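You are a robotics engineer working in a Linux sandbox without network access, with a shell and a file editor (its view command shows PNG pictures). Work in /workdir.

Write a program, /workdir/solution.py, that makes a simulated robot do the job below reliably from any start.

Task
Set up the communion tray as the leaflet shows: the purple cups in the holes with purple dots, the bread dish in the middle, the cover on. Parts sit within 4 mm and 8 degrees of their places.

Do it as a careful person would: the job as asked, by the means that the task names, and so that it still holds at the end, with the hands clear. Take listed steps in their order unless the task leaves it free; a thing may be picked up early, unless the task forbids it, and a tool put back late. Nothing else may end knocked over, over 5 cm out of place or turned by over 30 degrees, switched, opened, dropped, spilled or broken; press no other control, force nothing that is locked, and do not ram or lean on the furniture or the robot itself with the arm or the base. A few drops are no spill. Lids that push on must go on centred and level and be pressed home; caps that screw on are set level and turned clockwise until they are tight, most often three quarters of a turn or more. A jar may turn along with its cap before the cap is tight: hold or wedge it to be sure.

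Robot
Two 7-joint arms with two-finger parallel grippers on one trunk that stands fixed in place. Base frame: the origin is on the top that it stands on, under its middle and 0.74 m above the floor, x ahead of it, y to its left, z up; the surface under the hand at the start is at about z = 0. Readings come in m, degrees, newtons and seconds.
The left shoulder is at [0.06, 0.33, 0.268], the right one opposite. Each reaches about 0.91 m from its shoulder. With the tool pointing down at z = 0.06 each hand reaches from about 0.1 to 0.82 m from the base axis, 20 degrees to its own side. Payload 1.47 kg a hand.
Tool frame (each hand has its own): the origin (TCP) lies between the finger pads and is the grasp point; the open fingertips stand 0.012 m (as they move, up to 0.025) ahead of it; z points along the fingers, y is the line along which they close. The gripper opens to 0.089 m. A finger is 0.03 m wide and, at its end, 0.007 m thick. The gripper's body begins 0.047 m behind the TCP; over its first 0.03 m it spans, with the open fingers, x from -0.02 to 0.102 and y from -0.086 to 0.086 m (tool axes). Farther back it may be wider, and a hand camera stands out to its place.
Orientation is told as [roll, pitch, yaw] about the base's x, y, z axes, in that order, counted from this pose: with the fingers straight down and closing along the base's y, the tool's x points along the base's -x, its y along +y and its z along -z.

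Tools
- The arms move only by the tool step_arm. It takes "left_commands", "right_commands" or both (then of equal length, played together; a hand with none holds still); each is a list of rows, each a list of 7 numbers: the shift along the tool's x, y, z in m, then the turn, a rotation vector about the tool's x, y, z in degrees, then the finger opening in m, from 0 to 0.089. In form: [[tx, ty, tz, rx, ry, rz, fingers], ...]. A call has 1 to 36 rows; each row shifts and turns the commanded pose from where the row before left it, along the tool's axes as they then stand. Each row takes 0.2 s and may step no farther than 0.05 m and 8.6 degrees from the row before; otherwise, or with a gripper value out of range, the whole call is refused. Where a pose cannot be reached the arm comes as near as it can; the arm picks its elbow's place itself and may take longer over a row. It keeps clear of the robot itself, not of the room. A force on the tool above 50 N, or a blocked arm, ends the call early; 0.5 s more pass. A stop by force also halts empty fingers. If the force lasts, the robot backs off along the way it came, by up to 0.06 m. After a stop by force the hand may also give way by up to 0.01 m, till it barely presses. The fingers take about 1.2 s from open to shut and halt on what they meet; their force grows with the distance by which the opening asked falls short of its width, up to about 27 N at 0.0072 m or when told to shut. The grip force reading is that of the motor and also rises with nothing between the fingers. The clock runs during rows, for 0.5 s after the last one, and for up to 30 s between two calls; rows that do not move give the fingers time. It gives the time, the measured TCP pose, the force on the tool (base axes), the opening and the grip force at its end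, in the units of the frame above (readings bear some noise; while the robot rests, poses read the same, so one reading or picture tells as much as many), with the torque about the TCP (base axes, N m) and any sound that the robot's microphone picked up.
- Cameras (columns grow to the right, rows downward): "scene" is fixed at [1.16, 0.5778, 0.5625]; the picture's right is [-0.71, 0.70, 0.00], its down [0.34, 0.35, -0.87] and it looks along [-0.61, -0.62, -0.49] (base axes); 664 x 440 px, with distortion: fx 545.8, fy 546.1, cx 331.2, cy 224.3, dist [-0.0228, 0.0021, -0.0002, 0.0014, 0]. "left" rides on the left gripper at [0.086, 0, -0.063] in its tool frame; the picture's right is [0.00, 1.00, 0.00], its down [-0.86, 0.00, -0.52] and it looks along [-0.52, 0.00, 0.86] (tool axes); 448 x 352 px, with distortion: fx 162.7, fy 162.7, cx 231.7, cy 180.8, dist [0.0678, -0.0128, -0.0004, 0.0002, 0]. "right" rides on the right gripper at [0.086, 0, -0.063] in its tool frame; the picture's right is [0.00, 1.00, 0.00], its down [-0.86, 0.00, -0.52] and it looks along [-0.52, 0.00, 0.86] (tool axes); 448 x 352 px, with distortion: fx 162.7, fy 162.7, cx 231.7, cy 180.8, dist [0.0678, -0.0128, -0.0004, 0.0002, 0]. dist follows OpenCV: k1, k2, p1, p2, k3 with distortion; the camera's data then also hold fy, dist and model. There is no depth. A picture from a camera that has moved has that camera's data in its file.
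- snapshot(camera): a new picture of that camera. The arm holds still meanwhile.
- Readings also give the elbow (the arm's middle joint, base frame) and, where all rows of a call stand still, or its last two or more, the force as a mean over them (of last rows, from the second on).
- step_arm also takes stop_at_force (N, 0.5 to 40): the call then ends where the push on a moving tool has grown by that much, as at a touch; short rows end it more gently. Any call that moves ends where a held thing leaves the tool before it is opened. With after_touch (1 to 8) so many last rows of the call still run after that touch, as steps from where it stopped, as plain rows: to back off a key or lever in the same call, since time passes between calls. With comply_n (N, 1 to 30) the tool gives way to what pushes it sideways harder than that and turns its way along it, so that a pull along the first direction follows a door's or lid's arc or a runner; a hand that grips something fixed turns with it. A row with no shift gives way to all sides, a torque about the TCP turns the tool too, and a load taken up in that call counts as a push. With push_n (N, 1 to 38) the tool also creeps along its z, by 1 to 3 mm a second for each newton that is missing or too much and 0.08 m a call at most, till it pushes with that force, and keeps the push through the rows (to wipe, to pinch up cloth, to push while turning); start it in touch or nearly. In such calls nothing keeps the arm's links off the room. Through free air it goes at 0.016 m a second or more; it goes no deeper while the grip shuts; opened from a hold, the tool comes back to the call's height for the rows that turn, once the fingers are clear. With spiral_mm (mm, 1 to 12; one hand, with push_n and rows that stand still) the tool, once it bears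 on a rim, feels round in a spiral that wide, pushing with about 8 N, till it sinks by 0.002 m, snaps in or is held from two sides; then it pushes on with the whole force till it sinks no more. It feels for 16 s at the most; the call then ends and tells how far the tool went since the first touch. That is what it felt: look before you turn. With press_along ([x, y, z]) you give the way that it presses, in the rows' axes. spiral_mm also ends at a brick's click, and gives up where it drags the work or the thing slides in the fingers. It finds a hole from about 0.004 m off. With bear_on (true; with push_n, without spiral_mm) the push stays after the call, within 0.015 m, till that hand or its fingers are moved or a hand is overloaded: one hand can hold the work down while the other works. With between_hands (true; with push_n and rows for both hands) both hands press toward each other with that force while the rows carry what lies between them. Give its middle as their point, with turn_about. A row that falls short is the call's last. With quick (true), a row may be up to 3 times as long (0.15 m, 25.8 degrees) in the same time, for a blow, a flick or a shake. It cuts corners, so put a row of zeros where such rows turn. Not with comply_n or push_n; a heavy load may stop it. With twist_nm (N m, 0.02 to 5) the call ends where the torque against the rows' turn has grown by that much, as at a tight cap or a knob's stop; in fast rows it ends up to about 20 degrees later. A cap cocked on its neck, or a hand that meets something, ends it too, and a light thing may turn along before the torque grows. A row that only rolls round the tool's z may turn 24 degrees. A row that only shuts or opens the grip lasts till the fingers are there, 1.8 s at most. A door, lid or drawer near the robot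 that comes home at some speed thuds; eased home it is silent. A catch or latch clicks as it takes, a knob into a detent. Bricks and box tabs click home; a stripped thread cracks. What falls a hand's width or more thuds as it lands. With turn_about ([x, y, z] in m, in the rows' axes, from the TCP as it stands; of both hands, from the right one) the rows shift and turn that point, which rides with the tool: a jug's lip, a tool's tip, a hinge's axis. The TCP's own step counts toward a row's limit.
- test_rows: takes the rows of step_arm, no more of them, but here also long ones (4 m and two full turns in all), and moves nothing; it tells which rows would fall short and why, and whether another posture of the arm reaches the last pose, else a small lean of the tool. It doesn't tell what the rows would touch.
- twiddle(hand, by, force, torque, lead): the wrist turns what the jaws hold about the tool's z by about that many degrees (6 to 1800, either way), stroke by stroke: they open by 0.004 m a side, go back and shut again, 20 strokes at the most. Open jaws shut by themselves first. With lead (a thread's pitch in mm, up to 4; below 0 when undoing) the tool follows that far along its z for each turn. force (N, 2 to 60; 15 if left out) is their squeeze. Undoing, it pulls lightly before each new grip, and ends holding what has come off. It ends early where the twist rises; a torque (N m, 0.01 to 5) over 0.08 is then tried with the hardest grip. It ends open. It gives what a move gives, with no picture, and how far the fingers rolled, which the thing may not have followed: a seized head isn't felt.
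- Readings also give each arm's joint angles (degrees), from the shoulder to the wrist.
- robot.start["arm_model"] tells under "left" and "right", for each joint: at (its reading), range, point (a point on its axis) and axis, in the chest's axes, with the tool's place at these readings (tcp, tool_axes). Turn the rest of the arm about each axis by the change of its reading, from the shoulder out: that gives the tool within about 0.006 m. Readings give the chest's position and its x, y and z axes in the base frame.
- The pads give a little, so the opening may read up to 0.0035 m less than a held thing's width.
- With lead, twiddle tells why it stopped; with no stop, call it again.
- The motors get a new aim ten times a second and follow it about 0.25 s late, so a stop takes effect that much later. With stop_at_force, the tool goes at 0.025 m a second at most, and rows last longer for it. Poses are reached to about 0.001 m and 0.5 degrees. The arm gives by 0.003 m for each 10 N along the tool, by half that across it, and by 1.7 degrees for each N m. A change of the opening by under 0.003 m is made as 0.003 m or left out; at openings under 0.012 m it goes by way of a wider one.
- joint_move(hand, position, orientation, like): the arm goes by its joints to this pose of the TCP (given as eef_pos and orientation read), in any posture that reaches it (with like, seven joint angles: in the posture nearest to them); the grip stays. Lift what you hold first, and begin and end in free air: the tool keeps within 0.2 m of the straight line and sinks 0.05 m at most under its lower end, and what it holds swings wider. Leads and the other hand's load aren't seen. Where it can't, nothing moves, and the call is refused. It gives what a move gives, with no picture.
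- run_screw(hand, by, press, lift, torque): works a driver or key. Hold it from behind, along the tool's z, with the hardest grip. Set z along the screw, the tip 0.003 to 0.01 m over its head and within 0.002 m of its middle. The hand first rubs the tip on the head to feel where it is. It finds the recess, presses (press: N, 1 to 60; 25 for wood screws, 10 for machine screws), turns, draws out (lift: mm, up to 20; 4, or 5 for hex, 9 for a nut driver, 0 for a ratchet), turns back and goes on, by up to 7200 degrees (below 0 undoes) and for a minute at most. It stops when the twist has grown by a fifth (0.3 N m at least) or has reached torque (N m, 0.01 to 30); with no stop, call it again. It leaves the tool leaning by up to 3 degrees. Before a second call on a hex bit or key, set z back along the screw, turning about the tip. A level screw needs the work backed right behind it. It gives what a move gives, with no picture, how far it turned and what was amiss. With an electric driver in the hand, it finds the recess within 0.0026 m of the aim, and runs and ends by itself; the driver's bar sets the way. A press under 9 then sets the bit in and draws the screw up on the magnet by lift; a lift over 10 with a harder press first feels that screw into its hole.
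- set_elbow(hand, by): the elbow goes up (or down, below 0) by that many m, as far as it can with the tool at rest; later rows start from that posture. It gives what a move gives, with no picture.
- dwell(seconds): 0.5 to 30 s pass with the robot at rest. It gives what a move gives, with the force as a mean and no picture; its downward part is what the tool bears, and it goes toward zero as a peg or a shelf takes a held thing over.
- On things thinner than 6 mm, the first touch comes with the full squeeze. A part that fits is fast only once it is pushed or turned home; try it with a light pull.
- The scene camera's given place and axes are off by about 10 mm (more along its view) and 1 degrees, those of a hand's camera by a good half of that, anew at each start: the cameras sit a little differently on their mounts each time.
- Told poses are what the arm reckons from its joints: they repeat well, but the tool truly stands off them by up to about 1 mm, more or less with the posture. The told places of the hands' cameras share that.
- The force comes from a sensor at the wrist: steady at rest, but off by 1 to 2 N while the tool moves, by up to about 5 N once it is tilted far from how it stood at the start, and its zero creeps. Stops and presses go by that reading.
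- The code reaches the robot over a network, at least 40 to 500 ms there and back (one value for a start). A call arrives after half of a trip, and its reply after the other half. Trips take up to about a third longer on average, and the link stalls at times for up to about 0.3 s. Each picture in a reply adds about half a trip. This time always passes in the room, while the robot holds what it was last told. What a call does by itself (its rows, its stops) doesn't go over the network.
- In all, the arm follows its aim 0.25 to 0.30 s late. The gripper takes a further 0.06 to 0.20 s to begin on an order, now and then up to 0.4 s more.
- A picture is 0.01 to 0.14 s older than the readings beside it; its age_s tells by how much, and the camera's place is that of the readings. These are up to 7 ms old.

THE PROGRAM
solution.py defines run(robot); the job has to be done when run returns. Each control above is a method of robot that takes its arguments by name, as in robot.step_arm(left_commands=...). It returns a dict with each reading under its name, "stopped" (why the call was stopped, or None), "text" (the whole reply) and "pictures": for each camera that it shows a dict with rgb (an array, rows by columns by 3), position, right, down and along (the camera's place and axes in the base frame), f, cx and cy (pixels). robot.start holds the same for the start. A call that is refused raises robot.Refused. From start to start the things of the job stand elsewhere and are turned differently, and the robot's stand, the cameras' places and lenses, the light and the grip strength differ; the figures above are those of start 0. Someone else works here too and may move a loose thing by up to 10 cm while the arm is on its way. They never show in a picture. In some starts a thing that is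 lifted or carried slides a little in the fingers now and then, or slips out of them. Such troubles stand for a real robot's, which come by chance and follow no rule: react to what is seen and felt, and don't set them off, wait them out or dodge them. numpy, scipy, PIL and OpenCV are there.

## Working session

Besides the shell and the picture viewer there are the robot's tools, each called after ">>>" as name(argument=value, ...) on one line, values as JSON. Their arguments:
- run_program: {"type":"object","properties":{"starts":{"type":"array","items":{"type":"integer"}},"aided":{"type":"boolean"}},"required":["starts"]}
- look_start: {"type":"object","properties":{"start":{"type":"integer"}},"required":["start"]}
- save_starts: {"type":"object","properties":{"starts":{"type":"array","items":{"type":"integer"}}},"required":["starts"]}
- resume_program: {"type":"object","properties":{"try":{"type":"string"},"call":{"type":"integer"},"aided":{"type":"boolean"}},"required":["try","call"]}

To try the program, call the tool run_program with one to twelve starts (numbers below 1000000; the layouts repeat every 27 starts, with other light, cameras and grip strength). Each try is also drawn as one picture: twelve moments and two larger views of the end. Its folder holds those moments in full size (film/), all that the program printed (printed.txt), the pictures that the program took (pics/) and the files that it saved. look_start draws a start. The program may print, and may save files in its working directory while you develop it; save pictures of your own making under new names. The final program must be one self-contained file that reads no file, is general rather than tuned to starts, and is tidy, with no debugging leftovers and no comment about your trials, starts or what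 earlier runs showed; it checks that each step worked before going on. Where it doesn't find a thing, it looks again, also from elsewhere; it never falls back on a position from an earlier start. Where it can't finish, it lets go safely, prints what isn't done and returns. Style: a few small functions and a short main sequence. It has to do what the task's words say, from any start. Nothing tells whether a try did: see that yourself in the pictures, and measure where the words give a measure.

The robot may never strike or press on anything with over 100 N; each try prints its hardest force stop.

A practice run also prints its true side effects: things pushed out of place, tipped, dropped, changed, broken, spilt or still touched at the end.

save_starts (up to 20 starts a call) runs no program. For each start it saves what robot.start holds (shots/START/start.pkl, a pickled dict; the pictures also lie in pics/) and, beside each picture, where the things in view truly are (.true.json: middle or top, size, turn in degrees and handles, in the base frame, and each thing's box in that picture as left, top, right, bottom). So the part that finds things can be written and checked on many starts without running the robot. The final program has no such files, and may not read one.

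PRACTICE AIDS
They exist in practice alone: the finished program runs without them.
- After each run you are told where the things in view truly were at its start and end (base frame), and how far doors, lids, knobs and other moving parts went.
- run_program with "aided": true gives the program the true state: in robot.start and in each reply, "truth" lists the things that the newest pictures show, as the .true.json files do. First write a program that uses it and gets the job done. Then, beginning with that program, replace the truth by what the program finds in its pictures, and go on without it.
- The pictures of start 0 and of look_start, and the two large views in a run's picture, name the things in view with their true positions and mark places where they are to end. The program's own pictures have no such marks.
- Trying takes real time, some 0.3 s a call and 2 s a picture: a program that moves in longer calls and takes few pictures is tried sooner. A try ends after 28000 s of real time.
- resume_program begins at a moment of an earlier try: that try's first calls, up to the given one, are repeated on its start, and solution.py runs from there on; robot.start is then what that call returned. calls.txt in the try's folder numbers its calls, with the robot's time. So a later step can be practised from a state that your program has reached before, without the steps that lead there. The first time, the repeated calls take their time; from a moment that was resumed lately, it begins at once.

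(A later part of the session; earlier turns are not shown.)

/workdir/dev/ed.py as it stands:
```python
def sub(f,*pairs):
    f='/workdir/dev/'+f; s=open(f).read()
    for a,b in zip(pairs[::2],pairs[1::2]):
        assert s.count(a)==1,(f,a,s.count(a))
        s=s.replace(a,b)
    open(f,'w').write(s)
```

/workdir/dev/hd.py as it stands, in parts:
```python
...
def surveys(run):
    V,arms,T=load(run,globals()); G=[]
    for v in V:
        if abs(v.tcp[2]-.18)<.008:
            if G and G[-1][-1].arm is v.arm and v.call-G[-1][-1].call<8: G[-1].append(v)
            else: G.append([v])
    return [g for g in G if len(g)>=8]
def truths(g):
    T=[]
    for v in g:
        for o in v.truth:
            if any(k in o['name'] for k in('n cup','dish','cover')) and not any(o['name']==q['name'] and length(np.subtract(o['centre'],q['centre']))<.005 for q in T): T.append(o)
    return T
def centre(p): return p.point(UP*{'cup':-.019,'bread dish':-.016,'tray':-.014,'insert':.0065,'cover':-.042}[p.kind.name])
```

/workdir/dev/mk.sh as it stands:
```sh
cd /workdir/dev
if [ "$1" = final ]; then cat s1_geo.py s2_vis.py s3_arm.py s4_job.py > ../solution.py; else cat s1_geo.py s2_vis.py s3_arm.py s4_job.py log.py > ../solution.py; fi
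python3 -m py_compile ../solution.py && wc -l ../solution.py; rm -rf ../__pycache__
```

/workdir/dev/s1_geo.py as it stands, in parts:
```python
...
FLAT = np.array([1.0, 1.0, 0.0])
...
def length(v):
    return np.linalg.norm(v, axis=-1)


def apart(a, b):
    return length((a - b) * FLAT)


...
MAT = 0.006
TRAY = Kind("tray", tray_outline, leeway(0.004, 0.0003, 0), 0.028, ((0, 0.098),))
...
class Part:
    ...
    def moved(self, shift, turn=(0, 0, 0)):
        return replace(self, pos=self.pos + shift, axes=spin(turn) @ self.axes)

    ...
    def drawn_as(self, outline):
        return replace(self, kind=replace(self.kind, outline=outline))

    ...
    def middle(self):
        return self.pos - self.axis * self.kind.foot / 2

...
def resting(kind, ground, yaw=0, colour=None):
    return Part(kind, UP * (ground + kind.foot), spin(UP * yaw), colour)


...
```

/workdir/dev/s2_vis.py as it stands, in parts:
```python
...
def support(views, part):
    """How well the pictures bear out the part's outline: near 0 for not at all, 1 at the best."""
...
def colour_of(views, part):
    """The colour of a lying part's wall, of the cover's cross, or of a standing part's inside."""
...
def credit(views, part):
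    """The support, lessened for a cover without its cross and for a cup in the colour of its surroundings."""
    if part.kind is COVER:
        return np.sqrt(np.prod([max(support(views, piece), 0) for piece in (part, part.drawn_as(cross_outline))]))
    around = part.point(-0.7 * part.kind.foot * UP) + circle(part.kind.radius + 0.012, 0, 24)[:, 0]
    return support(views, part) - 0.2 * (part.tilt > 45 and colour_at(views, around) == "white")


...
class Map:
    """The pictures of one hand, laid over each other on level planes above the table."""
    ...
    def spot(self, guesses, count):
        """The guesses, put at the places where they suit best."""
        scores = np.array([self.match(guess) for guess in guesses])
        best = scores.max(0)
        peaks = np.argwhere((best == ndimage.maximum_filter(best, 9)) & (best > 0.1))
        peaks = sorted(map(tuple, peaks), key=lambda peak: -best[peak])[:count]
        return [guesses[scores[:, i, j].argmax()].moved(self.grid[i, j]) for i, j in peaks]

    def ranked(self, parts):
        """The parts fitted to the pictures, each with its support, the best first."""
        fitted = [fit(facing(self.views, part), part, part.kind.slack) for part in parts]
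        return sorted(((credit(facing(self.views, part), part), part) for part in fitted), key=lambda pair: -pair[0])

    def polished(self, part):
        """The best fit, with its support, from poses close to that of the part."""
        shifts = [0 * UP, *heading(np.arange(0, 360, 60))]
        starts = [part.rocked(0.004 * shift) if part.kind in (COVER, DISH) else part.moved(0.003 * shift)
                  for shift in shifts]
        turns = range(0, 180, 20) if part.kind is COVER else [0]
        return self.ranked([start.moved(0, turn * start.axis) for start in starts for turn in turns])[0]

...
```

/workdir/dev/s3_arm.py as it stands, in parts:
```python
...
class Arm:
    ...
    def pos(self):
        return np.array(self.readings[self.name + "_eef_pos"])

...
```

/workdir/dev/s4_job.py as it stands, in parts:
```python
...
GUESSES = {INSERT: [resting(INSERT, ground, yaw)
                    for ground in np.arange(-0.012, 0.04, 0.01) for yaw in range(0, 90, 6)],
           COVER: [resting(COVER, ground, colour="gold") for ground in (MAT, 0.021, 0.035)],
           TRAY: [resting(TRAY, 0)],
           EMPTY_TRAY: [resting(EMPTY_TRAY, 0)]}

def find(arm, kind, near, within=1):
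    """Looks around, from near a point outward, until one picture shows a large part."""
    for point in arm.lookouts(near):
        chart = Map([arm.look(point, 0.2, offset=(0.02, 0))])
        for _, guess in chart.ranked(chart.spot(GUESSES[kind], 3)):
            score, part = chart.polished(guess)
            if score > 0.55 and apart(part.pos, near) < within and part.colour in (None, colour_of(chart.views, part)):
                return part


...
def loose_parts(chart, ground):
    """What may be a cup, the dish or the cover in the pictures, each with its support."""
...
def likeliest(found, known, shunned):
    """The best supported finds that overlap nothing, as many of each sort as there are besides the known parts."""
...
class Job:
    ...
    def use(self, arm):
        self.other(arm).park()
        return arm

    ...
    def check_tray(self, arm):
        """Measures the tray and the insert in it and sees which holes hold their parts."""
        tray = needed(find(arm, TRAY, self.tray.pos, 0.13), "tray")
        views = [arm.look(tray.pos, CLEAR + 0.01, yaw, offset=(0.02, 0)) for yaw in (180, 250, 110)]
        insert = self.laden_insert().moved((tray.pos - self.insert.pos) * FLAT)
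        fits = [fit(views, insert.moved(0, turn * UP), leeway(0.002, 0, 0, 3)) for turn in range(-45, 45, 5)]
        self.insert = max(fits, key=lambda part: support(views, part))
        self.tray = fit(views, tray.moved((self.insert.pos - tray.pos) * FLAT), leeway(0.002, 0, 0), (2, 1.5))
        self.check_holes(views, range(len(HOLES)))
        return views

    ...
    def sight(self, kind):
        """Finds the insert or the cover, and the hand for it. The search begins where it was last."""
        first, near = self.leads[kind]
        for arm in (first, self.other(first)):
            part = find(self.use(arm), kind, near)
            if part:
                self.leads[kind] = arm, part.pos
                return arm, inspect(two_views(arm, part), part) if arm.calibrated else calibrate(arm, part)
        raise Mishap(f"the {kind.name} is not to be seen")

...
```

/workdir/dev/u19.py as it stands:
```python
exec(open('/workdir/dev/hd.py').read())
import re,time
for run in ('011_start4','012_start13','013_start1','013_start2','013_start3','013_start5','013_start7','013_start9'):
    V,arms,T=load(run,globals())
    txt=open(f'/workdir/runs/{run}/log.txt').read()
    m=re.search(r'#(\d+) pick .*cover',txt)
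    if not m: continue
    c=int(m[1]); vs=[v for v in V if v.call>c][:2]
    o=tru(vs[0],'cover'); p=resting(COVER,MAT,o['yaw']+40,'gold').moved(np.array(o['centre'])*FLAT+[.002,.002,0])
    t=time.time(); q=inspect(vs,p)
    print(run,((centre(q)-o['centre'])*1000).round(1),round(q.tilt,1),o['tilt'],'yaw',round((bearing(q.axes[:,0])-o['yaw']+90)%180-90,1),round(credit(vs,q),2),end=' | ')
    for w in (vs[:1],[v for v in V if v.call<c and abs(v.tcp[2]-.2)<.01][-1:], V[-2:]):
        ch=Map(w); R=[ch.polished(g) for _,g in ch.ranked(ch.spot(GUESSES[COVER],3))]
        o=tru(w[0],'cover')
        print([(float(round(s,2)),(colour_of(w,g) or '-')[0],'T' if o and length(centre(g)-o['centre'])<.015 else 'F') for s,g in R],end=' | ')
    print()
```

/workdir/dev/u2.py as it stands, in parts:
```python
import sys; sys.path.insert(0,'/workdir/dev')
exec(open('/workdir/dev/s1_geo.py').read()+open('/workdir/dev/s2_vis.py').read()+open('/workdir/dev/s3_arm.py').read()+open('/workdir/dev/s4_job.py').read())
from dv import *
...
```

View /workdir/v/a.png

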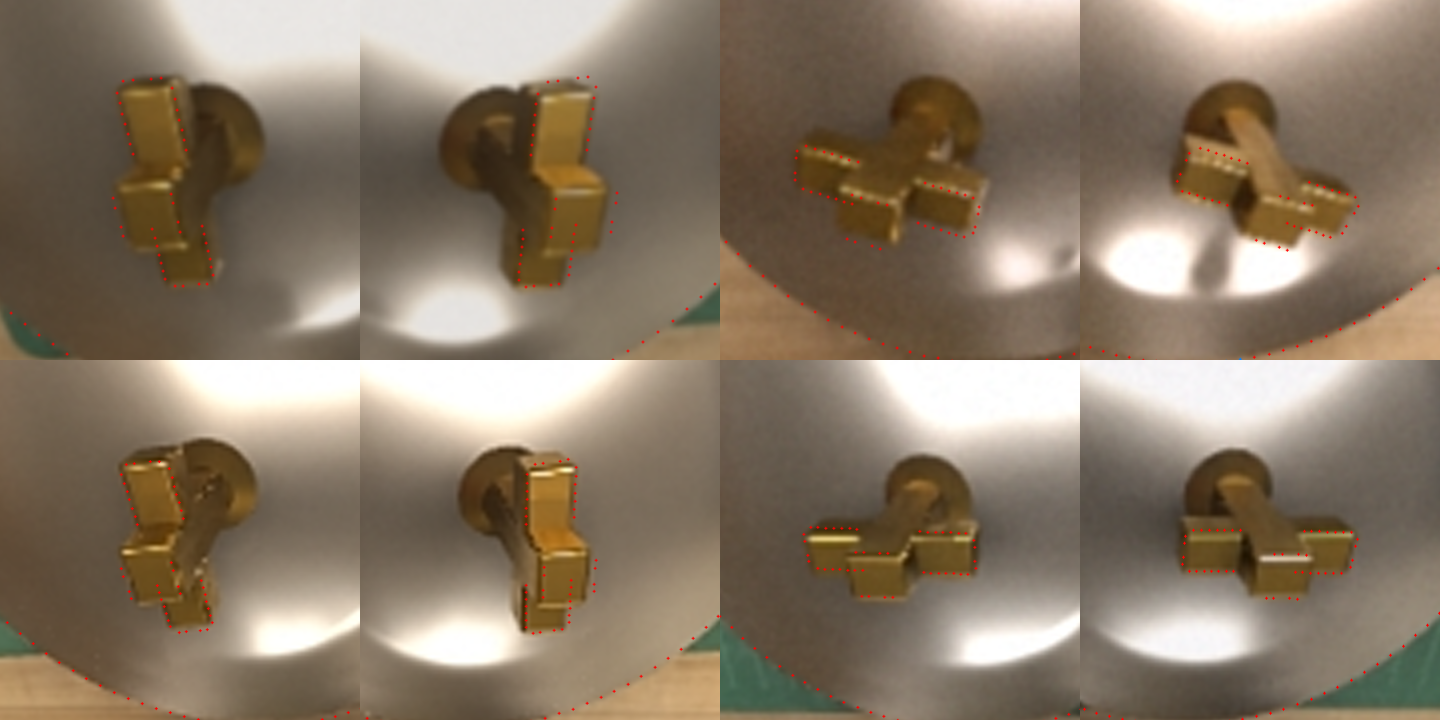

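```bash
cd /workdir/dev; python3 - <<'E'
from ed import sub
sub('s2_vis.py','''        return np.sqrt(np.prod([max(support(views, piece), 0) for piece in (part, part.drawn_as(cross_outline))]))
''','''        return (support(views, part) + support(views, part.drawn_as(cross_outline))) / 2
''')
sub('s4_job.py','''        for _, guess in chart.ranked(chart.spot(GUESSES[kind], 3)):
            score, part = chart.polished(guess)
            if score > 0.55 and apart(part.pos, near) < within and part.colour in (None, colour_of(chart.views, part)):
''','''        fits = [chart.polished(guess) for _, guess in chart.ranked(chart.spot(GUESSES[kind], 3))]
        for score, part in sorted(fits, key=lambda pair: -pair[0]):
            if score > 0.52 and apart(part.pos, near) < within and part.colour in (None, colour_of(chart.views, part)):
''')
E
cd ..; python3 dev/u19.py; cat > dev/u21.py <<'E'
exec(open('/workdir/dev/hd.py').read())
from multiprocessing import Pool
import time
def job(run):
    out=[]
    for g in surveys(run)[:2]:
        t=time.time(); T=[o for o in truths(g) if g[0].arm.side*o['centre'][1]>0.05]
        tray=[o for v in g for o in v.truth if o['name'].endswith('tray')][0]
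        P=likeliest(list(loose_parts(Map(g),MAT/2)),[],[resting(TRAY,0).moved(np.array(tray['centre'])*FLAT)])
        miss=[(o['name'],o['centre']) for o in T if not any(length(centre(p)-o['centre'])<.008 for p in P)]
        false=[(p.kind.name,p.colour,p.middle.round(3).tolist(),round(p.tilt)) for p in P if not any(length(centre(p)-o['centre'])<.008 for o in truths(g))]
        out.append(f'{run} {g[0].arm.name} {len(P)} miss {miss} false {false} {time.time()-t:.1f}s')
    return '\n'.join(out)
runs=['011_start0','011_start4','012_start1','012_start13','012_start19']+[f'013_start{k}' for k in (1,2,3,5,7,9)]
with Pool(2) as P: print('\n'.join(P.map(job,runs)))
E
python3 dev/u21.py
```

```text
011_start4 [-0.6  0.   1.1] 1.3 0 yaw -0.3 0.65 | [(0.7, 'g', 'T'), (0.34, '-', 'F'), (0.33, 'g', 'F')] | [(0.42, 'g', 'T'), (0.58, 'w', 'F'), (0.39, 'w', 'F')] | [(0.65, 'g', 'T'), (0.2, 'w', 'F'), (0.27, 'w', 'F')] | 
012_start13 [1.1 0.2 2.5] 1.5 0 yaw -0.5 0.58 | [(0.64, 'g', 'T'), (0.39, 'g', 'F'), (0.25, 'w', 'F')] | [(0.54, 'g', 'F'), (0.3, 'w', 'F'), (0.28, 'p', 'F')] | [(0.24, 'w', 'F'), (0.62, 'g', 'T'), (0.24, 'w', 'F')] | 
013_start1 [0.2 0.2 1.9] 2.1 3 yaw -3.6 0.62 | [(0.34, 'g', 'F'), (0.54, 'g', 'T'), (0.3, '-', 'F')] | [(0.43, 'g', 'F'), (0.5, 'g', 'F'), (0.27, '-', 'F')] | [(0.63, 'g', 'T'), (0.2, 'w', 'F'), (0.23, 'w', 'F')] | 
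013_start2 [-0.1 -0.5  1.3] 0.8 0 yaw 0.5 0.68 | [(0.68, 'g', 'T'), (0.42, '-', 'F'), (0.31, 'g', 'F')] | [(0.42, 'w', 'F'), (0.53, 'g', 'F'), (0.4, 'w', 'F')] | [(0.69, 'g', 'T'), (0.25, 'w', 'F'), (0.26, '-', 'F')] | 
013_start3 [-0.1  0.4  1.1] 1.3 0 yaw -0.2 0.7 | [(0.69, 'g', 'T'), (0.25, 'g', 'F'), (0.26, 'g', 'F')] | [(0.39, 'g', 'F'), (0.55, 'g', 'F'), (0.43, 'w', 'F')] | [(0.76, 'g', 'T'), (0.21, 'w', 'F'), (0.28, 'w', 'F')] | 
013_start5 [-0.5 -0.8  1.1] 0.9 0 yaw -1.2 0.65 | [(0.63, 'g', 'T'), (0.41, 'g', 'F'), (0.4, 'g', 'F')] | [(0.29, 'w', 'F'), (0.55, 'g', 'F'), (0.31, 'p', 'F')] | [(0.65, 'g', 'T'), (0.29, 'g', 'F'), (0.19, 'w', 'F')] | 
013_start7 [-0.4  0.1  2. ] 1.2 0 yaw 1.4 0.7 | [(0.71, 'g', 'T'), (0.27, 'g', 'F'), (0.29, '-', 'F')] | [(0.52, 'g', 'F'), (0.3, 'w', 'F'), (0.27, 'w', 'F')] | [(0.7, 'g', 'T'), (0.21, '-', 'F'), (0.18, 'w', 'F')] | 
013_start9 [-0.4  0.9  1.4] 1.4 0 yaw -0.9 0.69 | [(0.69, 'g', 'T'), (0.26, '-', 'F'), (0.4, 'g', 'T')] | [(0.55, 'g', 'F'), (0.27, 'g', 'F'), (0.41, 'w', 'F')] | [(0.71, 'g', 'T'), (0.19, 'w', 'F'), (0.27, 'w', 'F')] | 
011_start0 right 9 miss [] false [] 6.3s
011_start0 left 7 miss [] false [] 6.9s
011_start4 right 7 miss [] false [] 4.9s
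011_start4 left 7 miss [] false [] 5.8s
012_start1 right 7 miss [] false [] 5.1s
012_start1 left 7 miss [] false [] 5.4s
012_start13 right 7 miss [] false [] 4.6s
012_start13 left 7 miss [] false [] 6.1s
012_start19 right 7 miss [] false [] 4.2s
012_start19 left 7 miss [] false [] 5.6s
013_start1 right 7 miss [] false [] 5.1s
013_start1 left 7 miss [] false [] 5.4s
013_start2 right 7 miss [] false [] 6.2s
013_start2 left 7 miss [] false [] 5.6s
013_start3 right 9 miss [] false [('cup', 'purple', [0.714, 0.104, 0.014], 85)] 5.0s
013_start3 left 7 miss [] false [] 5.6s
013_start5 right 8 miss [] false [] 4.6s
013_start5 left 7 miss [] false [] 6.2s
013_start7 right 7 miss [] false [] 4.2s
013_start7 left 7 miss [] false [] 5.8s
013_start9 right 9 miss [] false [] 4.8s
013_start9 left 7 miss [] false [] 5.4s
```

```bash
cd /workdir/dev; python3 - <<'E'
from ed import sub
sub('s4_job.py','''def find(arm, kind, near, within=1):''','''def find(arm, kind, near, plausible=lambda part: True):''',
'''score > 0.52 and apart(part.pos, near) < within and part.colour''','''score > 0.5 and plausible(part) and part.colour''',
'''find(arm, TRAY, self.tray.pos, 0.13)''','''find(arm, TRAY, self.tray.pos, lambda part: apart(part.pos, self.tray.pos) < 0.13)''',
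'''        first, near = self.leads[kind]
''','''        def beside_or_above_tray(part):
            return self.tray is None or apart(part.pos, self.tray.pos) > 0.05 or part.pos[2] > kind.seat - 0.008

        first, near = self.leads[kind]
''','''find(self.use(arm), kind, near)''','''find(self.use(arm), kind, near, beside_or_above_tray)''')
E
sh mk.sh
```

```text
1155 ../solution.py
```

>>> run_program(starts=[6,8,5,1,10,11,12,14,15,16], aided=true)

```text
start 6: the program ran to its end; ended at 618 s after 423 calls; force stops 0; side effects: none; picture: runs/018_start6/film.png
truly, at the start (base frame, m): communion tray middle [0.462, -0.041, 0.014], turned 88.0 degrees; cup insert middle [0.439, -0.269, 0.015], turned -92.0 degrees; communion cup middle [0.484, -0.464, 0.019], turned -12.0 degrees; communion cup middle [0.66, -0.196, 0.025], turned 89.0 degrees; communion cup middle [0.676, -0.279, 0.025], turned -156.0 degrees; communion cup middle [0.594, -0.328, 0.025], turned 89.0 degrees; communion cup middle [0.596, -0.195, 0.025], turned 89.0 degrees; communion cup middle [0.595, -0.262, 0.025], turned 89.0 degrees; communion cup middle [0.665, 0.283, 0.025], turned -96.0 degrees; communion cup middle [0.669, 0.161, 0.025], turned 40.0 degrees; communion cup middle [0.655, 0.211, 0.025], turned 93.0 degrees; communion cup middle [0.654, 0.361, 0.025], turned -2.0 degrees; communion cup middle [0.591, 0.208, 0.025], turned 93.0 degrees; communion cup middle [0.588, 0.26, 0.025], turned 6.0 degrees; bread dish middle [0.644, -0.441, 0.02], turned 12.0 degrees; tray cover middle [0.451, 0.233, 0.058], turned 93.0 degrees
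truly, at the end (base frame, m): communion tray middle [0.462, -0.041, 0.014], turned 88.0 degrees; tray cover middle [0.461, -0.042, 0.073], turned 90.0 degrees; drain board middle [0.519, -0.294, 0.003], turned 89.0 degrees; drain board middle [0.514, 0.237, 0.003], turned 93.0 degrees
The tray is set up.

start 8: the program ran to its end; ended at 858 s after 585 calls; force stops 0; side effects: none; picture: runs/018_start8/film.png
truly, at the start (base frame, m): communion tray middle [0.444, -0.017, 0.014], turned 90.0 degrees; cup insert middle [0.463, -0.298, 0.015], turned 90.0 degrees; communion cup middle [0.539, -0.469, 0.019], turned -97.0 degrees; communion cup middle [0.679, -0.266, 0.025], turned 56.0 degrees; communion cup middle [0.628, -0.336, 0.025], turned -171.0 degrees; communion cup middle [0.489, -0.423, 0.025], turned -172.0 degrees; communion cup middle [0.615, -0.212, 0.025], turned -1.0 degrees; communion cup middle [0.601, -0.265, 0.025], turned 90.0 degrees; communion cup middle [0.652, 0.324, 0.025], turned 66.0 degrees; communion cup middle [0.665, 0.138, 0.025], turned 90.0 degrees; communion cup middle [0.496, 0.156, 0.025], turned 62.0 degrees; communion cup middle [0.601, 0.138, 0.025], turned 90.0 degrees; communion cup middle [0.601, 0.205, 0.025], turned 90.0 degrees; communion cup middle [0.601, 0.271, 0.025], turned 90.0 degrees; bread dish middle [0.657, -0.45, 0.019], turned 35.0 degrees; tray cover middle [0.424, 0.303, 0.058], turned 178.0 degrees
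truly, at the end (base frame, m): communion tray middle [0.444, -0.017, 0.014], turned 90.0 degrees; tray cover middle [0.444, -0.019, 0.073], turned 90.0 degrees; drain board middle [0.525, -0.298, 0.003], turned 90.0 degrees; drain board middle [0.525, 0.238, 0.003], turned 90.0 degrees
Not as planned: the cup is not where it was.
Not as planned: the next purple cup is not to be seen.
Not as planned: the cup is not between the fingers.
The tray is set up.

start 5: the program ran to its end; ended at 37 s after 18 calls; force stops 0; side effects: none; picture: runs/018_start5/film.png
truly, at the start (base frame, m): communion tray middle [0.521, -0.054, 0.014], turned 85.0 degrees; cup insert middle [0.463, -0.348, 0.015], turned 90.0 degrees; communion cup middle [0.649, -0.37, 0.025], turned -1.0 degrees; communion cup middle [0.692, -0.284, 0.025], turned 137.0 degrees; communion cup middle [0.697, -0.489, 0.019], turned -131.0 degrees; communion cup middle [0.601, -0.381, 0.025], turned 90.0 degrees; communion cup middle [0.534, -0.518, 0.013], turned 20.0 degrees; communion cup middle [0.601, -0.315, 0.025], turned 90.0 degrees; communion cup middle [0.671, 0.333, 0.025], turned -43.0 degrees; communion cup middle [0.692, 0.231, 0.025], turned 1.0 degrees; communion cup middle [0.52, 0.329, 0.025], turned 161.0 degrees; communion cup middle [0.622, 0.132, 0.025], turned -100.0 degrees; communion cup middle [0.609, 0.18, 0.025], turned 91.0 degrees; communion cup middle [0.595, 0.229, 0.025], turned -94.0 degrees; bread dish middle [0.63, -0.448, 0.022], turned 90.0 degrees; tray cover middle [0.444, 0.18, 0.058], turned -174.0 degrees
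truly, at the end (base frame, m): communion tray middle [0.521, -0.054, 0.014], turned 85.0 degrees; cup insert middle [0.463, -0.348, 0.015], turned 90.0 degrees; communion cup middle [0.649, -0.37, 0.025], turned -1.0 degrees; communion cup middle [0.692, -0.284, 0.025], turned 137.0 degrees; communion cup middle [0.697, -0.489, 0.019], turned -131.0 degrees; communion cup middle [0.601, -0.381, 0.025], turned 90.0 degrees; communion cup middle [0.534, -0.518, 0.013], turned 20.0 degrees; communion cup middle [0.601, -0.315, 0.025], turned 90.0 degrees; communion cup middle [0.671, 0.333, 0.025], turned -43.0 degrees; communion cup middle [0.692, 0.231, 0.025], turned 1.0 degrees; communion cup middle [0.52, 0.329, 0.025], turned 161.0 degrees; communion cup middle [0.622, 0.132, 0.025], turned -100.0 degrees; communion cup middle [0.609, 0.18, 0.025], turned 91.0 degrees; communion cup middle [0.595, 0.229, 0.025], turned -94.0 degrees; bread dish middle [0.63, -0.448, 0.022], turned 90.0 degrees; tray cover middle [0.444, 0.18, 0.058], turned -174.0 degrees
Not as planned: the right arm was stopped.
Not as planned: the right arm was stopped.
Not as planned: the right arm was stopped.
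Not as planned: the right arm was stopped.
Not done: the insert in the tray; the purple cups in their holes; the white cups in their holes; the bread dish in the middle; the cover on

start 1: the program ran to its end; ended at 729 s after 521 calls; force stops 0; side effects: none; picture: runs/018_start1/film.png
truly, at the start (base frame, m): communion tray middle [0.529, -0.011, 0.014], turned 99.0 degrees; cup insert middle [0.463, -0.298, 0.015], turned 90.0 degrees; communion cup middle [0.665, -0.265, 0.025], turned 90.0 degrees; communion cup middle [0.689, -0.195, 0.025], turned -161.0 degrees; communion cup middle [0.61, -0.33, 0.025], turned 66.0 degrees; communion cup middle [0.529, -0.463, 0.013], turned -9.0 degrees; communion cup middle [0.601, -0.198, 0.025], turned 90.0 degrees; communion cup middle [0.601, -0.265, 0.025], turned 90.0 degrees; communion cup middle [0.666, 0.287, 0.025], turned 89.0 degrees; communion cup middle [0.64, 0.148, 0.025], turned 29.0 degrees; communion cup middle [0.662, 0.353, 0.025], turned -157.0 degrees; communion cup middle [0.669, 0.215, 0.025], turned -32.0 degrees; communion cup middle [0.601, 0.222, 0.025], turned 89.0 degrees; communion cup middle [0.602, 0.288, 0.025], turned 89.0 degrees; bread dish middle [0.644, -0.426, 0.022], turned -61.0 degrees; tray cover middle [0.426, 0.34, 0.057], turned 75.0 degrees
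truly, at the end (base frame, m): communion tray middle [0.529, -0.011, 0.014], turned 99.0 degrees; tray cover middle [0.529, -0.012, 0.073], turned -90.0 degrees; drain board middle [0.525, -0.298, 0.003], turned 90.0 degrees; drain board middle [0.526, 0.257, 0.003], turned 89.0 degrees
Not as planned: the insert is not between the fingers.
Not as planned: the cover is not between the fingers.
Not as planned: the cover is not between the fingers.
The tray is set up.

start 10: the program ran to its end; ended at 789 s after 563 calls; force stops 0; side effects: none; picture: runs/018_start10/film.png
truly, at the start (base frame, m): communion tray middle [0.539, -0.023, 0.014], turned 84.0 degrees; cup insert middle [0.451, -0.301, 0.015], turned 85.0 degrees; communion cup middle [0.655, -0.285, 0.025], turned 85.0 degrees; communion cup middle [0.661, -0.218, 0.025], turned 85.0 degrees; communion cup middle [0.65, -0.35, 0.025], turned 85.0 degrees; communion cup middle [0.586, -0.345, 0.025], turned 85.0 degrees; communion cup middle [0.597, -0.213, 0.025], turned 85.0 degrees; communion cup middle [0.591, -0.279, 0.025], turned 85.0 degrees; communion cup middle [0.725, 0.344, 0.013], turned -67.0 degrees; communion cup middle [0.725, 0.134, 0.013], turned 83.0 degrees; communion cup middle [0.63, 0.349, 0.025], turned -121.0 degrees; communion cup middle [0.67, 0.202, 0.025], turned -168.0 degrees; communion cup middle [0.601, 0.205, 0.025], turned 90.0 degrees; communion cup middle [0.601, 0.271, 0.025], turned 90.0 degrees; bread dish middle [0.638, -0.425, 0.022], turned -71.0 degrees; tray cover middle [0.462, 0.238, 0.058], turned 90.0 degrees
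truly, at the end (base frame, m): communion tray middle [0.543, -0.022, 0.014], turned 84.0 degrees; tray cover middle [0.543, -0.022, 0.073], turned 90.0 degrees; drain board middle [0.513, -0.306, 0.003], turned 85.0 degrees; drain board middle [0.525, 0.238, 0.003], turned 90.0 degrees
Not as planned: the insert is not where it was.
Not as planned: the tray is not where it was.
The tray is set up.

start 11: the program ran to its end; ended at 557 s after 424 calls; force stops 0; side effects: none; picture: runs/018_start11/film.png
truly, at the start (base frame, m): communion tray middle [0.457, -0.04, 0.014], turned 85.0 degrees; cup insert middle [0.441, -0.26, 0.015], turned 87.0 degrees; communion cup middle [0.614, -0.231, 0.025], turned -57.0 degrees; communion cup middle [0.69, -0.272, 0.025], turned 17.0 degrees; communion cup middle [0.562, -0.448, 0.025], turned 23.0 degrees; communion cup middle [0.605, -0.36, 0.025], turned 87.0 degrees; communion cup middle [0.681, -0.362, 0.025], turned -41.0 degrees; communion cup middle [0.608, -0.294, 0.025], turned 87.0 degrees; communion cup middle [0.679, 0.223, 0.025], turned -1.0 degrees; communion cup middle [0.603, 0.363, 0.025], turned 15.0 degrees; communion cup middle [0.661, 0.373, 0.025], turned 33.0 degrees; communion cup middle [0.65, 0.143, 0.025], turned -108.0 degrees; communion cup middle [0.597, 0.213, 0.025], turned 87.0 degrees; communion cup middle [0.601, 0.279, 0.025], turned 87.0 degrees; bread dish middle [0.676, -0.462, 0.022], turned -53.0 degrees; tray cover middle [0.46, 0.253, 0.058], turned 87.0 degrees
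truly, at the end (base frame, m): communion tray middle [0.46, -0.037, 0.014], turned 86.0 degrees; tray cover middle [0.461, -0.038, 0.073], turned -90.0 degrees; drain board middle [0.531, -0.323, 0.003], turned 87.0 degrees; drain board middle [0.523, 0.25, 0.003], turned 87.0 degrees
The tray is set up.

start 12: the program ran to its end; ended at 559 s after 435 calls; force stops 0; side effects: none; picture: runs/018_start12/film.png
truly, at the start (base frame, m): communion tray middle [0.463, -0.05, 0.014], turned 81.0 degrees; cup insert middle [0.424, -0.282, 0.015], turned -2.0 degrees; communion cup middle [0.65, -0.305, 0.025], turned 86.0 degrees; communion cup middle [0.647, -0.235, 0.025], turned 142.0 degrees; communion cup middle [0.558, -0.452, 0.025], turned 124.0 degrees; communion cup middle [0.572, -0.392, 0.025], turned -93.0 degrees; communion cup middle [0.632, -0.394, 0.025], turned -178.0 degrees; communion cup middle [0.587, -0.3, 0.025], turned 86.0 degrees; communion cup middle [0.547, 0.18, 0.025], turned 4.0 degrees; communion cup middle [0.674, 0.152, 0.025], turned 90.0 degrees; communion cup middle [0.643, 0.349, 0.025], turned -46.0 degrees; communion cup middle [0.61, 0.152, 0.025], turned 90.0 degrees; communion cup middle [0.611, 0.219, 0.025], turned 90.0 degrees; communion cup middle [0.611, 0.285, 0.025], turned 90.0 degrees; bread dish middle [0.636, -0.455, 0.022], turned -158.0 degrees; tray cover middle [0.468, 0.333, 0.058], turned -180.0 degrees
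truly, at the end (base frame, m): communion tray middle [0.464, -0.049, 0.014], turned 81.0 degrees; tray cover middle [0.464, -0.05, 0.073], turned 90.0 degrees; drain board middle [0.508, -0.327, 0.003], turned 86.0 degrees; drain board middle [0.535, 0.252, 0.003], turned 90.0 degrees
The tray is set up.

start 14: the program ran to its end; ended at 890 s after 652 calls; force stops 0; side effects: none; picture: runs/018_start14/film.png
truly, at the start (base frame, m): communion tray middle [0.511, -0.033, 0.014], turned 96.0 degrees; cup insert middle [0.415, -0.368, 0.015], turned 107.0 degrees; communion cup middle [0.726, -0.376, 0.012], turned -96.0 degrees; communion cup middle [0.673, -0.198, 0.025], turned 81.0 degrees; communion cup middle [0.661, -0.287, 0.025], turned -85.0 degrees; communion cup middle [0.601, -0.331, 0.025], turned 90.0 degrees; communion cup middle [0.601, -0.198, 0.025], turned 90.0 degrees; communion cup middle [0.601, -0.265, 0.025], turned 90.0 degrees; communion cup middle [0.731, 0.325, 0.012], turned 98.0 degrees; communion cup middle [0.651, 0.134, 0.025], turned 87.0 degrees; communion cup middle [0.682, 0.27, 0.025], turned -88.0 degrees; communion cup middle [0.593, 0.148, 0.025], turned -147.0 degrees; communion cup middle [0.591, 0.204, 0.025], turned 87.0 degrees; communion cup middle [0.606, 0.262, 0.025], turned -31.0 degrees; bread dish middle [0.584, -0.446, 0.02], turned 51.0 degrees; tray cover middle [0.441, 0.323, 0.058], turned -92.0 degrees
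truly, at the end (base frame, m): communion tray middle [0.512, -0.032, 0.014], turned 96.0 degrees; cup insert middle [0.513, -0.032, 0.027], turned 90.0 degrees; communion cup middle [0.726, -0.376, 0.012], turned -96.0 degrees; communion cup middle [0.673, -0.198, 0.025], turned 81.0 degrees; communion cup middle [0.661, -0.287, 0.025], turned -85.0 degrees; communion cup middle [0.513, -0.103, 0.023], turned 98.0 degrees; communion cup middle [0.601, -0.198, 0.025], turned 90.0 degrees; communion cup middle [0.601, -0.265, 0.025], turned 90.0 degrees; communion cup middle [0.443, -0.032, 0.023], turned 62.0 degrees; communion cup middle [0.651, 0.134, 0.025], turned 87.0 degrees; communion cup middle [0.682, 0.27, 0.025], turned -88.0 degrees; communion cup middle [0.513, 0.039, 0.023], turned -93.0 degrees; communion cup middle [0.591, 0.204, 0.025], turned 87.0 degrees; communion cup middle [0.606, 0.262, 0.025], turned -31.0 degrees; bread dish middle [0.584, -0.446, 0.02], turned 51.0 degrees; tray cover middle [0.441, 0.323, 0.058], turned -92.0 degrees
Not as planned: the fingers met something on the way to the cup.
Not as planned: the fingers met something on the way to the cup.
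Not as planned: the fingers met something on the way to the cup.
Not as planned: the fingers met something on the way to the cup.
Not as planned: the fingers met something on the way to the cup.
Not as planned: the fingers met something on the way to the cup.
Not as planned: the fingers met something on the way to the cup.
Not as planned: the fingers met something on the way to the cup.
Not done: the purple cups in their holes; the white cups in their holes; the bread dish in the middle; the cover on

start 15: the program ran to its end; ended at 1023 s after 592 calls; force stops 0; side effects: none; picture: runs/018_start15/film.png
truly, at the start (base frame, m): communion tray middle [0.535, -0.029, 0.014], turned 100.0 degrees; cup insert middle [0.412, -0.381, 0.015], turned -65.0 degrees; communion cup middle [0.724, -0.438, 0.013], turned -111.0 degrees; communion cup middle [0.684, -0.204, 0.025], turned -117.0 degrees; communion cup middle [0.665, -0.331, 0.025], turned 90.0 degrees; communion cup middle [0.59, -0.316, 0.025], turned -91.0 degrees; communion cup middle [0.601, -0.198, 0.025], turned 90.0 degrees; communion cup middle [0.601, -0.265, 0.025], turned 90.0 degrees; communion cup middle [0.671, 0.34, 0.025], turned 4.0 degrees; communion cup middle [0.68, 0.161, 0.025], turned -132.0 degrees; communion cup middle [0.66, 0.236, 0.025], turned -170.0 degrees; communion cup middle [0.594, 0.148, 0.025], turned 92.0 degrees; communion cup middle [0.592, 0.215, 0.025], turned 92.0 degrees; communion cup middle [0.589, 0.281, 0.025], turned 92.0 degrees; bread dish middle [0.63, -0.398, 0.022], turned 90.0 degrees; tray cover middle [0.452, 0.243, 0.058], turned 92.0 degrees
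truly, at the end (base frame, m): communion tray middle [0.536, -0.029, 0.014], turned 100.0 degrees; cup insert middle [0.537, -0.03, 0.027], turned -90.0 degrees; communion cup middle [0.724, -0.438, 0.013], turned -111.0 degrees; communion cup middle [0.684, -0.204, 0.025], turned -117.0 degrees; communion cup middle [0.665, -0.331, 0.025], turned 90.0 degrees; communion cup middle [0.537, -0.099, 0.023], turned -134.0 degrees; communion cup middle [0.601, -0.198, 0.025], turned 90.0 degrees; communion cup middle [0.601, -0.265, 0.025], turned 90.0 degrees; communion cup middle [0.607, -0.031, 0.023], turned 14.0 degrees; communion cup middle [0.68, 0.161, 0.025], turned -132.0 degrees; communion cup middle [0.66, 0.236, 0.025], turned -170.0 degrees; communion cup middle [0.537, 0.04, 0.023], turned 81.0 degrees; communion cup middle [0.592, 0.215, 0.025], turned 92.0 degrees; communion cup middle [0.589, 0.281, 0.025], turned 92.0 degrees; bread dish middle [0.63, -0.398, 0.022], turned 90.0 degrees; tray cover middle [0.452, 0.243, 0.058], turned 92.0 degrees
Not as planned: the right arm was stopped.
Not as planned: the right arm was stopped.
Not as planned: the right arm was stopped.
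Not as planned: the fingers met something on the way to the cup.
Not as planned: the fingers met something on the way to the cup.
Not as planned: the fingers met something on the way to the cup.
Not as planned: the fingers met something on the way to the cup.
Not as planned: the fingers met something on the way to the cup.
Not as planned: the fingers met something on the way to the cup.
Not as planned: the fingers met something on the way to the cup.
Not done: the purple cups in their holes; the white cups in their holes; the bread dish in the middle; the cover on

start 16: the program ran to its end; ended at 1054 s after 736 calls; force stops 0; side effects: none; picture: runs/018_start16/film.png
truly, at the start (base frame, m): communion tray middle [0.544, -0.017, 0.014], turned 89.0 degrees; cup insert middle [0.455, -0.299, 0.015], turned 86.0 degrees; communion cup middle [0.48, -0.45, 0.019], turned 99.0 degrees; communion cup middle [0.679, -0.222, 0.025], turned -30.0 degrees; communion cup middle [0.714, -0.367, 0.013], turned -107.0 degrees; communion cup middle [0.591, -0.342, 0.025], turned 86.0 degrees; communion cup middle [0.6, -0.209, 0.025], turned 86.0 degrees; communion cup middle [0.595, -0.276, 0.025], turned 86.0 degrees; communion cup middle [0.676, 0.213, 0.025], turned -52.0 degrees; communion cup middle [0.596, 0.358, 0.025], turned -116.0 degrees; communion cup middle [0.672, 0.358, 0.025], turned -116.0 degrees; communion cup middle [0.652, 0.293, 0.025], turned -13.0 degrees; communion cup middle [0.589, 0.208, 0.025], turned 86.0 degrees; communion cup middle [0.593, 0.274, 0.025], turned 86.0 degrees; bread dish middle [0.657, -0.423, 0.022], turned -71.0 degrees; tray cover middle [0.452, 0.25, 0.058], turned 86.0 degrees
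truly, at the end (base frame, m): communion tray middle [0.544, -0.017, 0.014], turned 89.0 degrees; tray cover middle [0.542, -0.017, 0.073], turned -90.0 degrees; drain board middle [0.517, -0.304, 0.003], turned 86.0 degrees; drain board middle [0.515, 0.246, 0.003], turned 86.0 degrees
Not as planned: the cup is not between the fingers.
Not as planned: the cup does not go into its place.
The tray is set up.
```

```bash
cd /workdir; f(){ grep -v "support\|prior" runs/018_start$1/log.txt | cut -c1-210; }; echo 5; f 5 | head -20; echo 15; f 15 | grep -B3 -A1 -E "MISHAP" | head -50; echo 14; f 14 | grep -B6 -m2 "MISHAP"
```

```text
5
  12.9 #6   find.polished [] -> [0.869 < insert [ 0.4631 -0.3514  0.0029] t1 b-0 d[ 0.1 -3.3 -4.1] t0 y90.0>]
  12.9 #6   find.polished [] -> [0.320 < insert [ 0.5943 -0.3899  0.011 ] t3 b55 FALSE>]
  12.9 #6   find.polished [] -> [0.248 < insert [ 0.5275 -0.3872  0.006 ] t3 b31 FALSE>]
  21.0 #11   joint_move [-18.4, -7.6, -1.2, 140.2, -0.1, 47.0, -19.5]
  30.0 #20   STOP stopped in row 9 (right hand): the arm was blocked (upper arm on something outside); the commanded pose is now the measured one
  30.0 #20 MISHAP the right arm was stopped
  30.0 #20   MOVE right [ 0.371 -0.393  0.145] [15.9 16.2 -5.5] [-13.4, -29.8, 6.3, 164.8, 5.2, 31.0, 10.6]
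  30.0 #20 recover []
  31.2 #21   STOP stopped in row 2 (right hand): the arm was blocked (upper arm on something outside); the commanded pose is now the measured one
  31.2 #21 MISHAP the right arm was stopped
  31.2 #21   MOVE right [ 0.387 -0.377  0.2  ] [ -1.   -0.1 -56.1] [-13.4, -30.6, 6.1, 164.2, 5.2, 32.9, 10.7]
  31.2 #21 recover []
  33.3 #22   STOP stopped in row 2 (right hand): the arm was blocked (upper arm on something outside); the commanded pose is now the measured one
  33.3 #22 MISHAP the right arm was stopped
  33.3 #22   MOVE right [ 0.386 -0.377  0.2  ] [  6.   -8.5 -55.1] [-14.1, -28.5, 5.0, 162.4, 4.9, 33.0, 9.6]
  33.3 #22 recover []
  34.7 #23   STOP stopped in row 2 (right hand): the arm was blocked (upper arm on something outside); the commanded pose is now the measured one
  34.7 #23 MISHAP the right arm was stopped
  34.7 #23   MOVE right [ 0.392 -0.386  0.2  ] [ -1.3  -0.4 -32.6] [-14.1, -31.4, 4.6, 159.9, 4.7, 39.2, 9.7]
  36.6 #24 cpu 1.623224084
15
  12.9 #6   find.polished [] -> [0.250 < insert [ 0.6058 -0.2523 -0.0142] t2 b84 FALSE>]
  12.9 #6   find.polished [] -> [0.186 < insert [ 0.462  -0.324   0.0123] t3 b83 FALSE>]
  28.4 #19   STOP stopped in row 8 (right hand): the arm was blocked (upper arm on something outside); the commanded pose is now the measured one
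  28.4 #19 MISHAP the right arm was stopped
  28.4 #19   MOVE right [ 0.323 -0.427  0.145] [24.1 23.3 -4.6] [-26.1, -38.7, 13.2, 168.5, 15.6, 38.4, 2.2]
  28.4 #19 recover []
  30.4 #20   STOP stopped in row 2 (right hand): the arm was blocked (upper arm on something outside); the commanded pose is now the measured one
  30.4 #20 MISHAP the right arm was stopped
  30.4 #20   MOVE right [ 0.347 -0.403  0.2  ] [ -2.8   0.5 -57.6] [-22.8, -38.8, 8.7, 168.2, 11.6, 39.7, 5.1]
  30.4 #20 recover []
  32.7 #21   STOP stopped in row 2 (right hand): the arm was blocked (upper arm on something outside); the commanded pose is now the measured one
  32.7 #21 MISHAP the right arm was stopped
  32.7 #21   MOVE right [ 0.344 -0.403  0.2  ] [ -2.4  -0.2 -24.6] [-20.3, -43.1, 4.4, 164.6, 7.6, 48.0, 7.8]
--
 321.8 #274   pick.best_grasp [right] -> [0.034 [ 0.7385 -0.444   0.0226] M]
 326.5 #278   pick.fit [[v270 v273 v277]] -> <purple cup [ 0.7237 -0.438   0.0083] t85 b-23 d[-0.3  0.  -4.7] t84 y-111.0>
 330.7 #280   feel True [-4.3  0.3  8.1] z 0.0305
 330.7 #280 MISHAP the fingers met something on the way to the cup
 330.7 #280 recover []
--
 420.8 #356   pick.best_grasp [right] -> [0.034 [ 0.7387 -0.4441  0.0235] M]
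 425.6 #360   pick.fit [[v352 v355 v359]] -> <purple cup [ 0.7239 -0.438   0.0091] t85 b-23 d[-0.1 -0.  -3.9] t84 y-111.0>
 429.8 #362   feel True [-2.2  0.7  7.2] z 0.0305
 429.8 #362 MISHAP the fingers met something on the way to the cup
 429.8 #362 recover []
--
 520.5 #438   pick.best_grasp [right] -> [0.043 [ 0.7386 -0.4443  0.0256] M]
 525.0 #442   pick.fit [[v434 v437 v441]] -> <purple cup [ 0.724  -0.4384  0.0098] t85 b-23 d[-0.  -0.4 -3.2] t84 y-111.0>
 529.3 #444   feel True [-3.1  0.6  6. ] z 0.0299
 529.3 #444 MISHAP the fingers met something on the way to the cup
 529.3 #444 recover []
--
 624.5 #519   pick.best_grasp [right] -> [0.035 [ 0.7389 -0.444   0.0252] M]
 629.8 #523   pick.fit [[v515 v518 v522]] -> <purple cup [ 0.7242 -0.4382  0.0097] t85 b-22 d[ 0.2 -0.2 -3.3] t84 y-111.0>
 633.9 #525   feel True [-3.9  1.2  6.5] z 0.0303
 633.9 #525 MISHAP the fingers met something on the way to the cup
 633.9 #525 recover []
--
 725.1 #601   pick.best_grasp [right] -> [0.042 [ 0.7389 -0.4441  0.0257] M]
 730.2 #605   pick.fit [[v597 v600 v604]] -> <purple cup [ 0.7242 -0.4381  0.0103] t85 b-23 d[ 0.2 -0.1 -2.7] t84 y-111.0>
 734.6 #607   feel True [-1.4  0.3  5.6] z 0.03
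 734.6 #607 MISHAP the fingers met something on the way to the cup
 734.6 #607 recover []
--
 825.8 #683   pick.best_grasp [right] -> [0.041 [ 0.7388 -0.4441  0.0255] M]
 830.6 #687   pick.fit [[v679 v682 v686]] -> <purple cup [ 0.724  -0.4383  0.0107] t85 b-22 d[ 0.  -0.3 -2.3] t84 y-111.0>
 834.9 #689   feel True [-2.1  0.2  5. ] z 0.0298
 834.9 #689 MISHAP the fingers met something on the way to the cup
 834.9 #689 recover []
--
14
 207.0 #223   shift.free_spot [right] -> [[ 0.5005 -0.3323  0.006 ] ]
 207.0 #223 pick [ right <purple cup [ 0.7272 -0.3772  0.0137] t85 b-18 d[ 1.2 -1.2  1.7] t84 y-96.0>]
 211.5 #229   inspect.polished [] -> [0.817 <purple cup [ 0.727  -0.3772  0.0133] t84 b-18 d[ 1.  -1.2  1.3] t84 y-96.0>]
 211.5 #229   pick.best_grasp [right] -> [0.046 [ 0.7422 -0.3821  0.0279] M]
 214.5 #233   pick.fit [[v225 v228 v232]] -> <purple cup [ 0.7271 -0.377   0.0133] t84 b-18 d[ 1.1 -1.   1.3] t84 y-96.0>
 217.8 #235   feel True [-0.8  0.7  2.9] z 0.0306
 217.8 #235 MISHAP the fingers met something on the way to the cup
--
 340.7 #351   shift.free_spot [right] -> [[ 0.5005 -0.3316  0.006 ] ]
 340.7 #351 pick [ right <purple cup [ 0.7272 -0.3773  0.014 ] t85 b-18 d[ 1.2 -1.3  2. ] t84 y-96.0>]
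 345.2 #357   inspect.polished [] -> [0.822 <purple cup [ 0.7273 -0.3773  0.0139] t85 b-19 d[ 1.3 -1.3  1.9] t84 y-96.0>]
 345.2 #357   pick.best_grasp [right] -> [0.047 [ 0.7424 -0.3824  0.028 ] M]
 349.2 #361   pick.fit [[v353 v356 v360]] -> <purple cup [ 0.7272 -0.3772  0.0136] t85 b-18 d[ 1.2 -1.2  1.6] t84 y-96.0>
 352.5 #363   feel True [-1.2 -0.6  2.9] z 0.0308
 352.5 #363 MISHAP the fingers met something on the way to the cup
```

```bash
cd /workdir; f(){ grep -v "support\|prior\|find.pol" runs/018_start$1/log.txt | cut -c1-190; }; for s in 1 8 10 16; do echo == $s; f $s | grep -B3 -A1 -E "MISHAP" | grep -v "recover \[\]"; done
```

```text
== 1
  59.1 #56   grip 0.048 0.0539 22.2 [-0.8, -0.6, 0.4]
  59.1 #56 place [ right  180]
  60.5 #57   STOP stopped in row 2 (right hand): the held thing left the tool; the commanded pose is now the measured one
  60.5 #57 MISHAP the insert is not between the fingers
--
 622.9 #592   grip 0.0035 0.0096 22.7 [0.0, -0.6, 0.5]
 622.9 #592 place [ left  90]
 624.3 #593   STOP stopped in row 3 (left hand): the held thing left the tool; the commanded pose is now the measured one
 624.3 #593 MISHAP the cover is not between the fingers
--
 661.7 #628   grip 0.0035 0.0096 22.6 [1.7, 0.0, 2.8]
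 661.7 #628 place [ left  90]
 666.5 #630   STOP stopped in row 12 (left hand): the held thing left the tool; the commanded pose is now the measured one
 666.5 #630 MISHAP the cover is not between the fingers
 666.5 #630   MOVE left [ 0.529 -0.011  0.159] [-50.9 170.    0.6] [20.6, 0.7, 1.4, 128.2, 0.7, 49.9, 8.6]
== 8
 355.1 #329   inspect.polished [] -> [0.882 <white cup [ 0.6791 -0.265   0.0269] t1 b0 d[0.1 1.  1.9] t0 y56.0>]
 355.1 #329   pick.best_grasp [right] -> [0.059 [ 0.6795 -0.2654  0.0569] M]
 360.1 #333   pick.fit [[v325 v328 v332]] -> <white cup [ 0.6791 -0.2651  0.0268] t1 b0 FALSE>
 360.1 #333 MISHAP the cup is not where it was
--
           <white cup [0.6643 0.1379 0.0247] t2 b-0 d[-0.7 -0.1 -0.3] t0 y90.0>
           <white cup [ 0.6271 -0.3358  0.0249] t2 b-0 d[-0.9  0.2 -0.1] t0 y-171.0>
           <white cup [0.6002 0.2042 0.0238] t1 b-0 d[-0.8 -0.8 -1.2] t0 y90.0>
 428.8 #401 MISHAP the next purple cup is not to be seen
--
 569.5 #534   grip 0.024 0.0308 21.8 [0.5, -0.3, 0.2]
 569.5 #534 place [ left  120.475]
 572.6 #536   STOP stopped in row 6 (left hand): the held thing left the tool; the commanded pose is now the measured one
 572.6 #536 MISHAP the cup is not between the fingers
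 572.6 #536   MOVE left [0.505 0.019 0.111] [17.2 32.  -0.7] [30.0, 20.5, 0.9, 110.7, 0.7, 48.0, -28.9]
== 10
  50.4 #49   inspect.polished [] -> [0.910 < insert [ 0.4507 -0.3006  0.0073] t0 b85 d[-0.3  0.4  0.3] t0 y85.0>]
  50.4 #49   pick.best_grasp [right] -> [0.101 [ 0.4508 -0.3007  0.0318] M]
  53.5 #53   pick.fit [[v45 v48 v52]] -> < insert [ 0.4507 -0.3006  0.0073] t0 b85 d[ -1.3 -29.6   0.3] t0 y85.0>
  53.5 #53 MISHAP the insert is not where it was
--
 328.7 #315 place [ left  90.146]
 334.4 #320   check_grip.fit [[v319] M] -> <purple cup [ 0.4683 -0.0236  0.0722] t3 b-2 d[ 0.3 -0.6  0.2] t1 y165.0>
 334.4 #320   follow.fit [[v319]] -> < insert [ 0.5395 -0.0222  0.0195] t0 b1 d[-4.5 -1.2  0.5] t0 y90.0>
 334.4 #320 MISHAP the tray is not where it was
== 16
 277.7 #263   grip 0.024 0.0307 16.7 [0.2, -0.1, 0.3]
 277.7 #263 place [ right  -90.252]
 281.5 #265   STOP stopped in row 10 (right hand): the held thing left the tool; the commanded pose is now the measured one
 281.5 #265 MISHAP the cup is not between the fingers
 281.5 #265   MOVE right [ 0.473 -0.016  0.111] [  2.1 -49.8   0.5] [22.6, 16.5, 9.3, 115.4, 0.2, 53.8, -57.5]
--
 617.0 #559   check_grip.fit [[v558] M] -> <white cup [ 0.5764 -0.0768  0.0712] t0 b3 d[5.4 1.2 3.2] t9 y-32.0>
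 617.0 #559   follow.fit [[v558]] -> < insert [ 0.5416 -0.0172  0.0195] t0 b-0 d[-0.4 -1.2  0.5] t0 y90.0>
 620.4 #562   feel True [ 0.5  0.8 28.8] z 0.0737
 620.4 #562 MISHAP the cup does not go into its place
```

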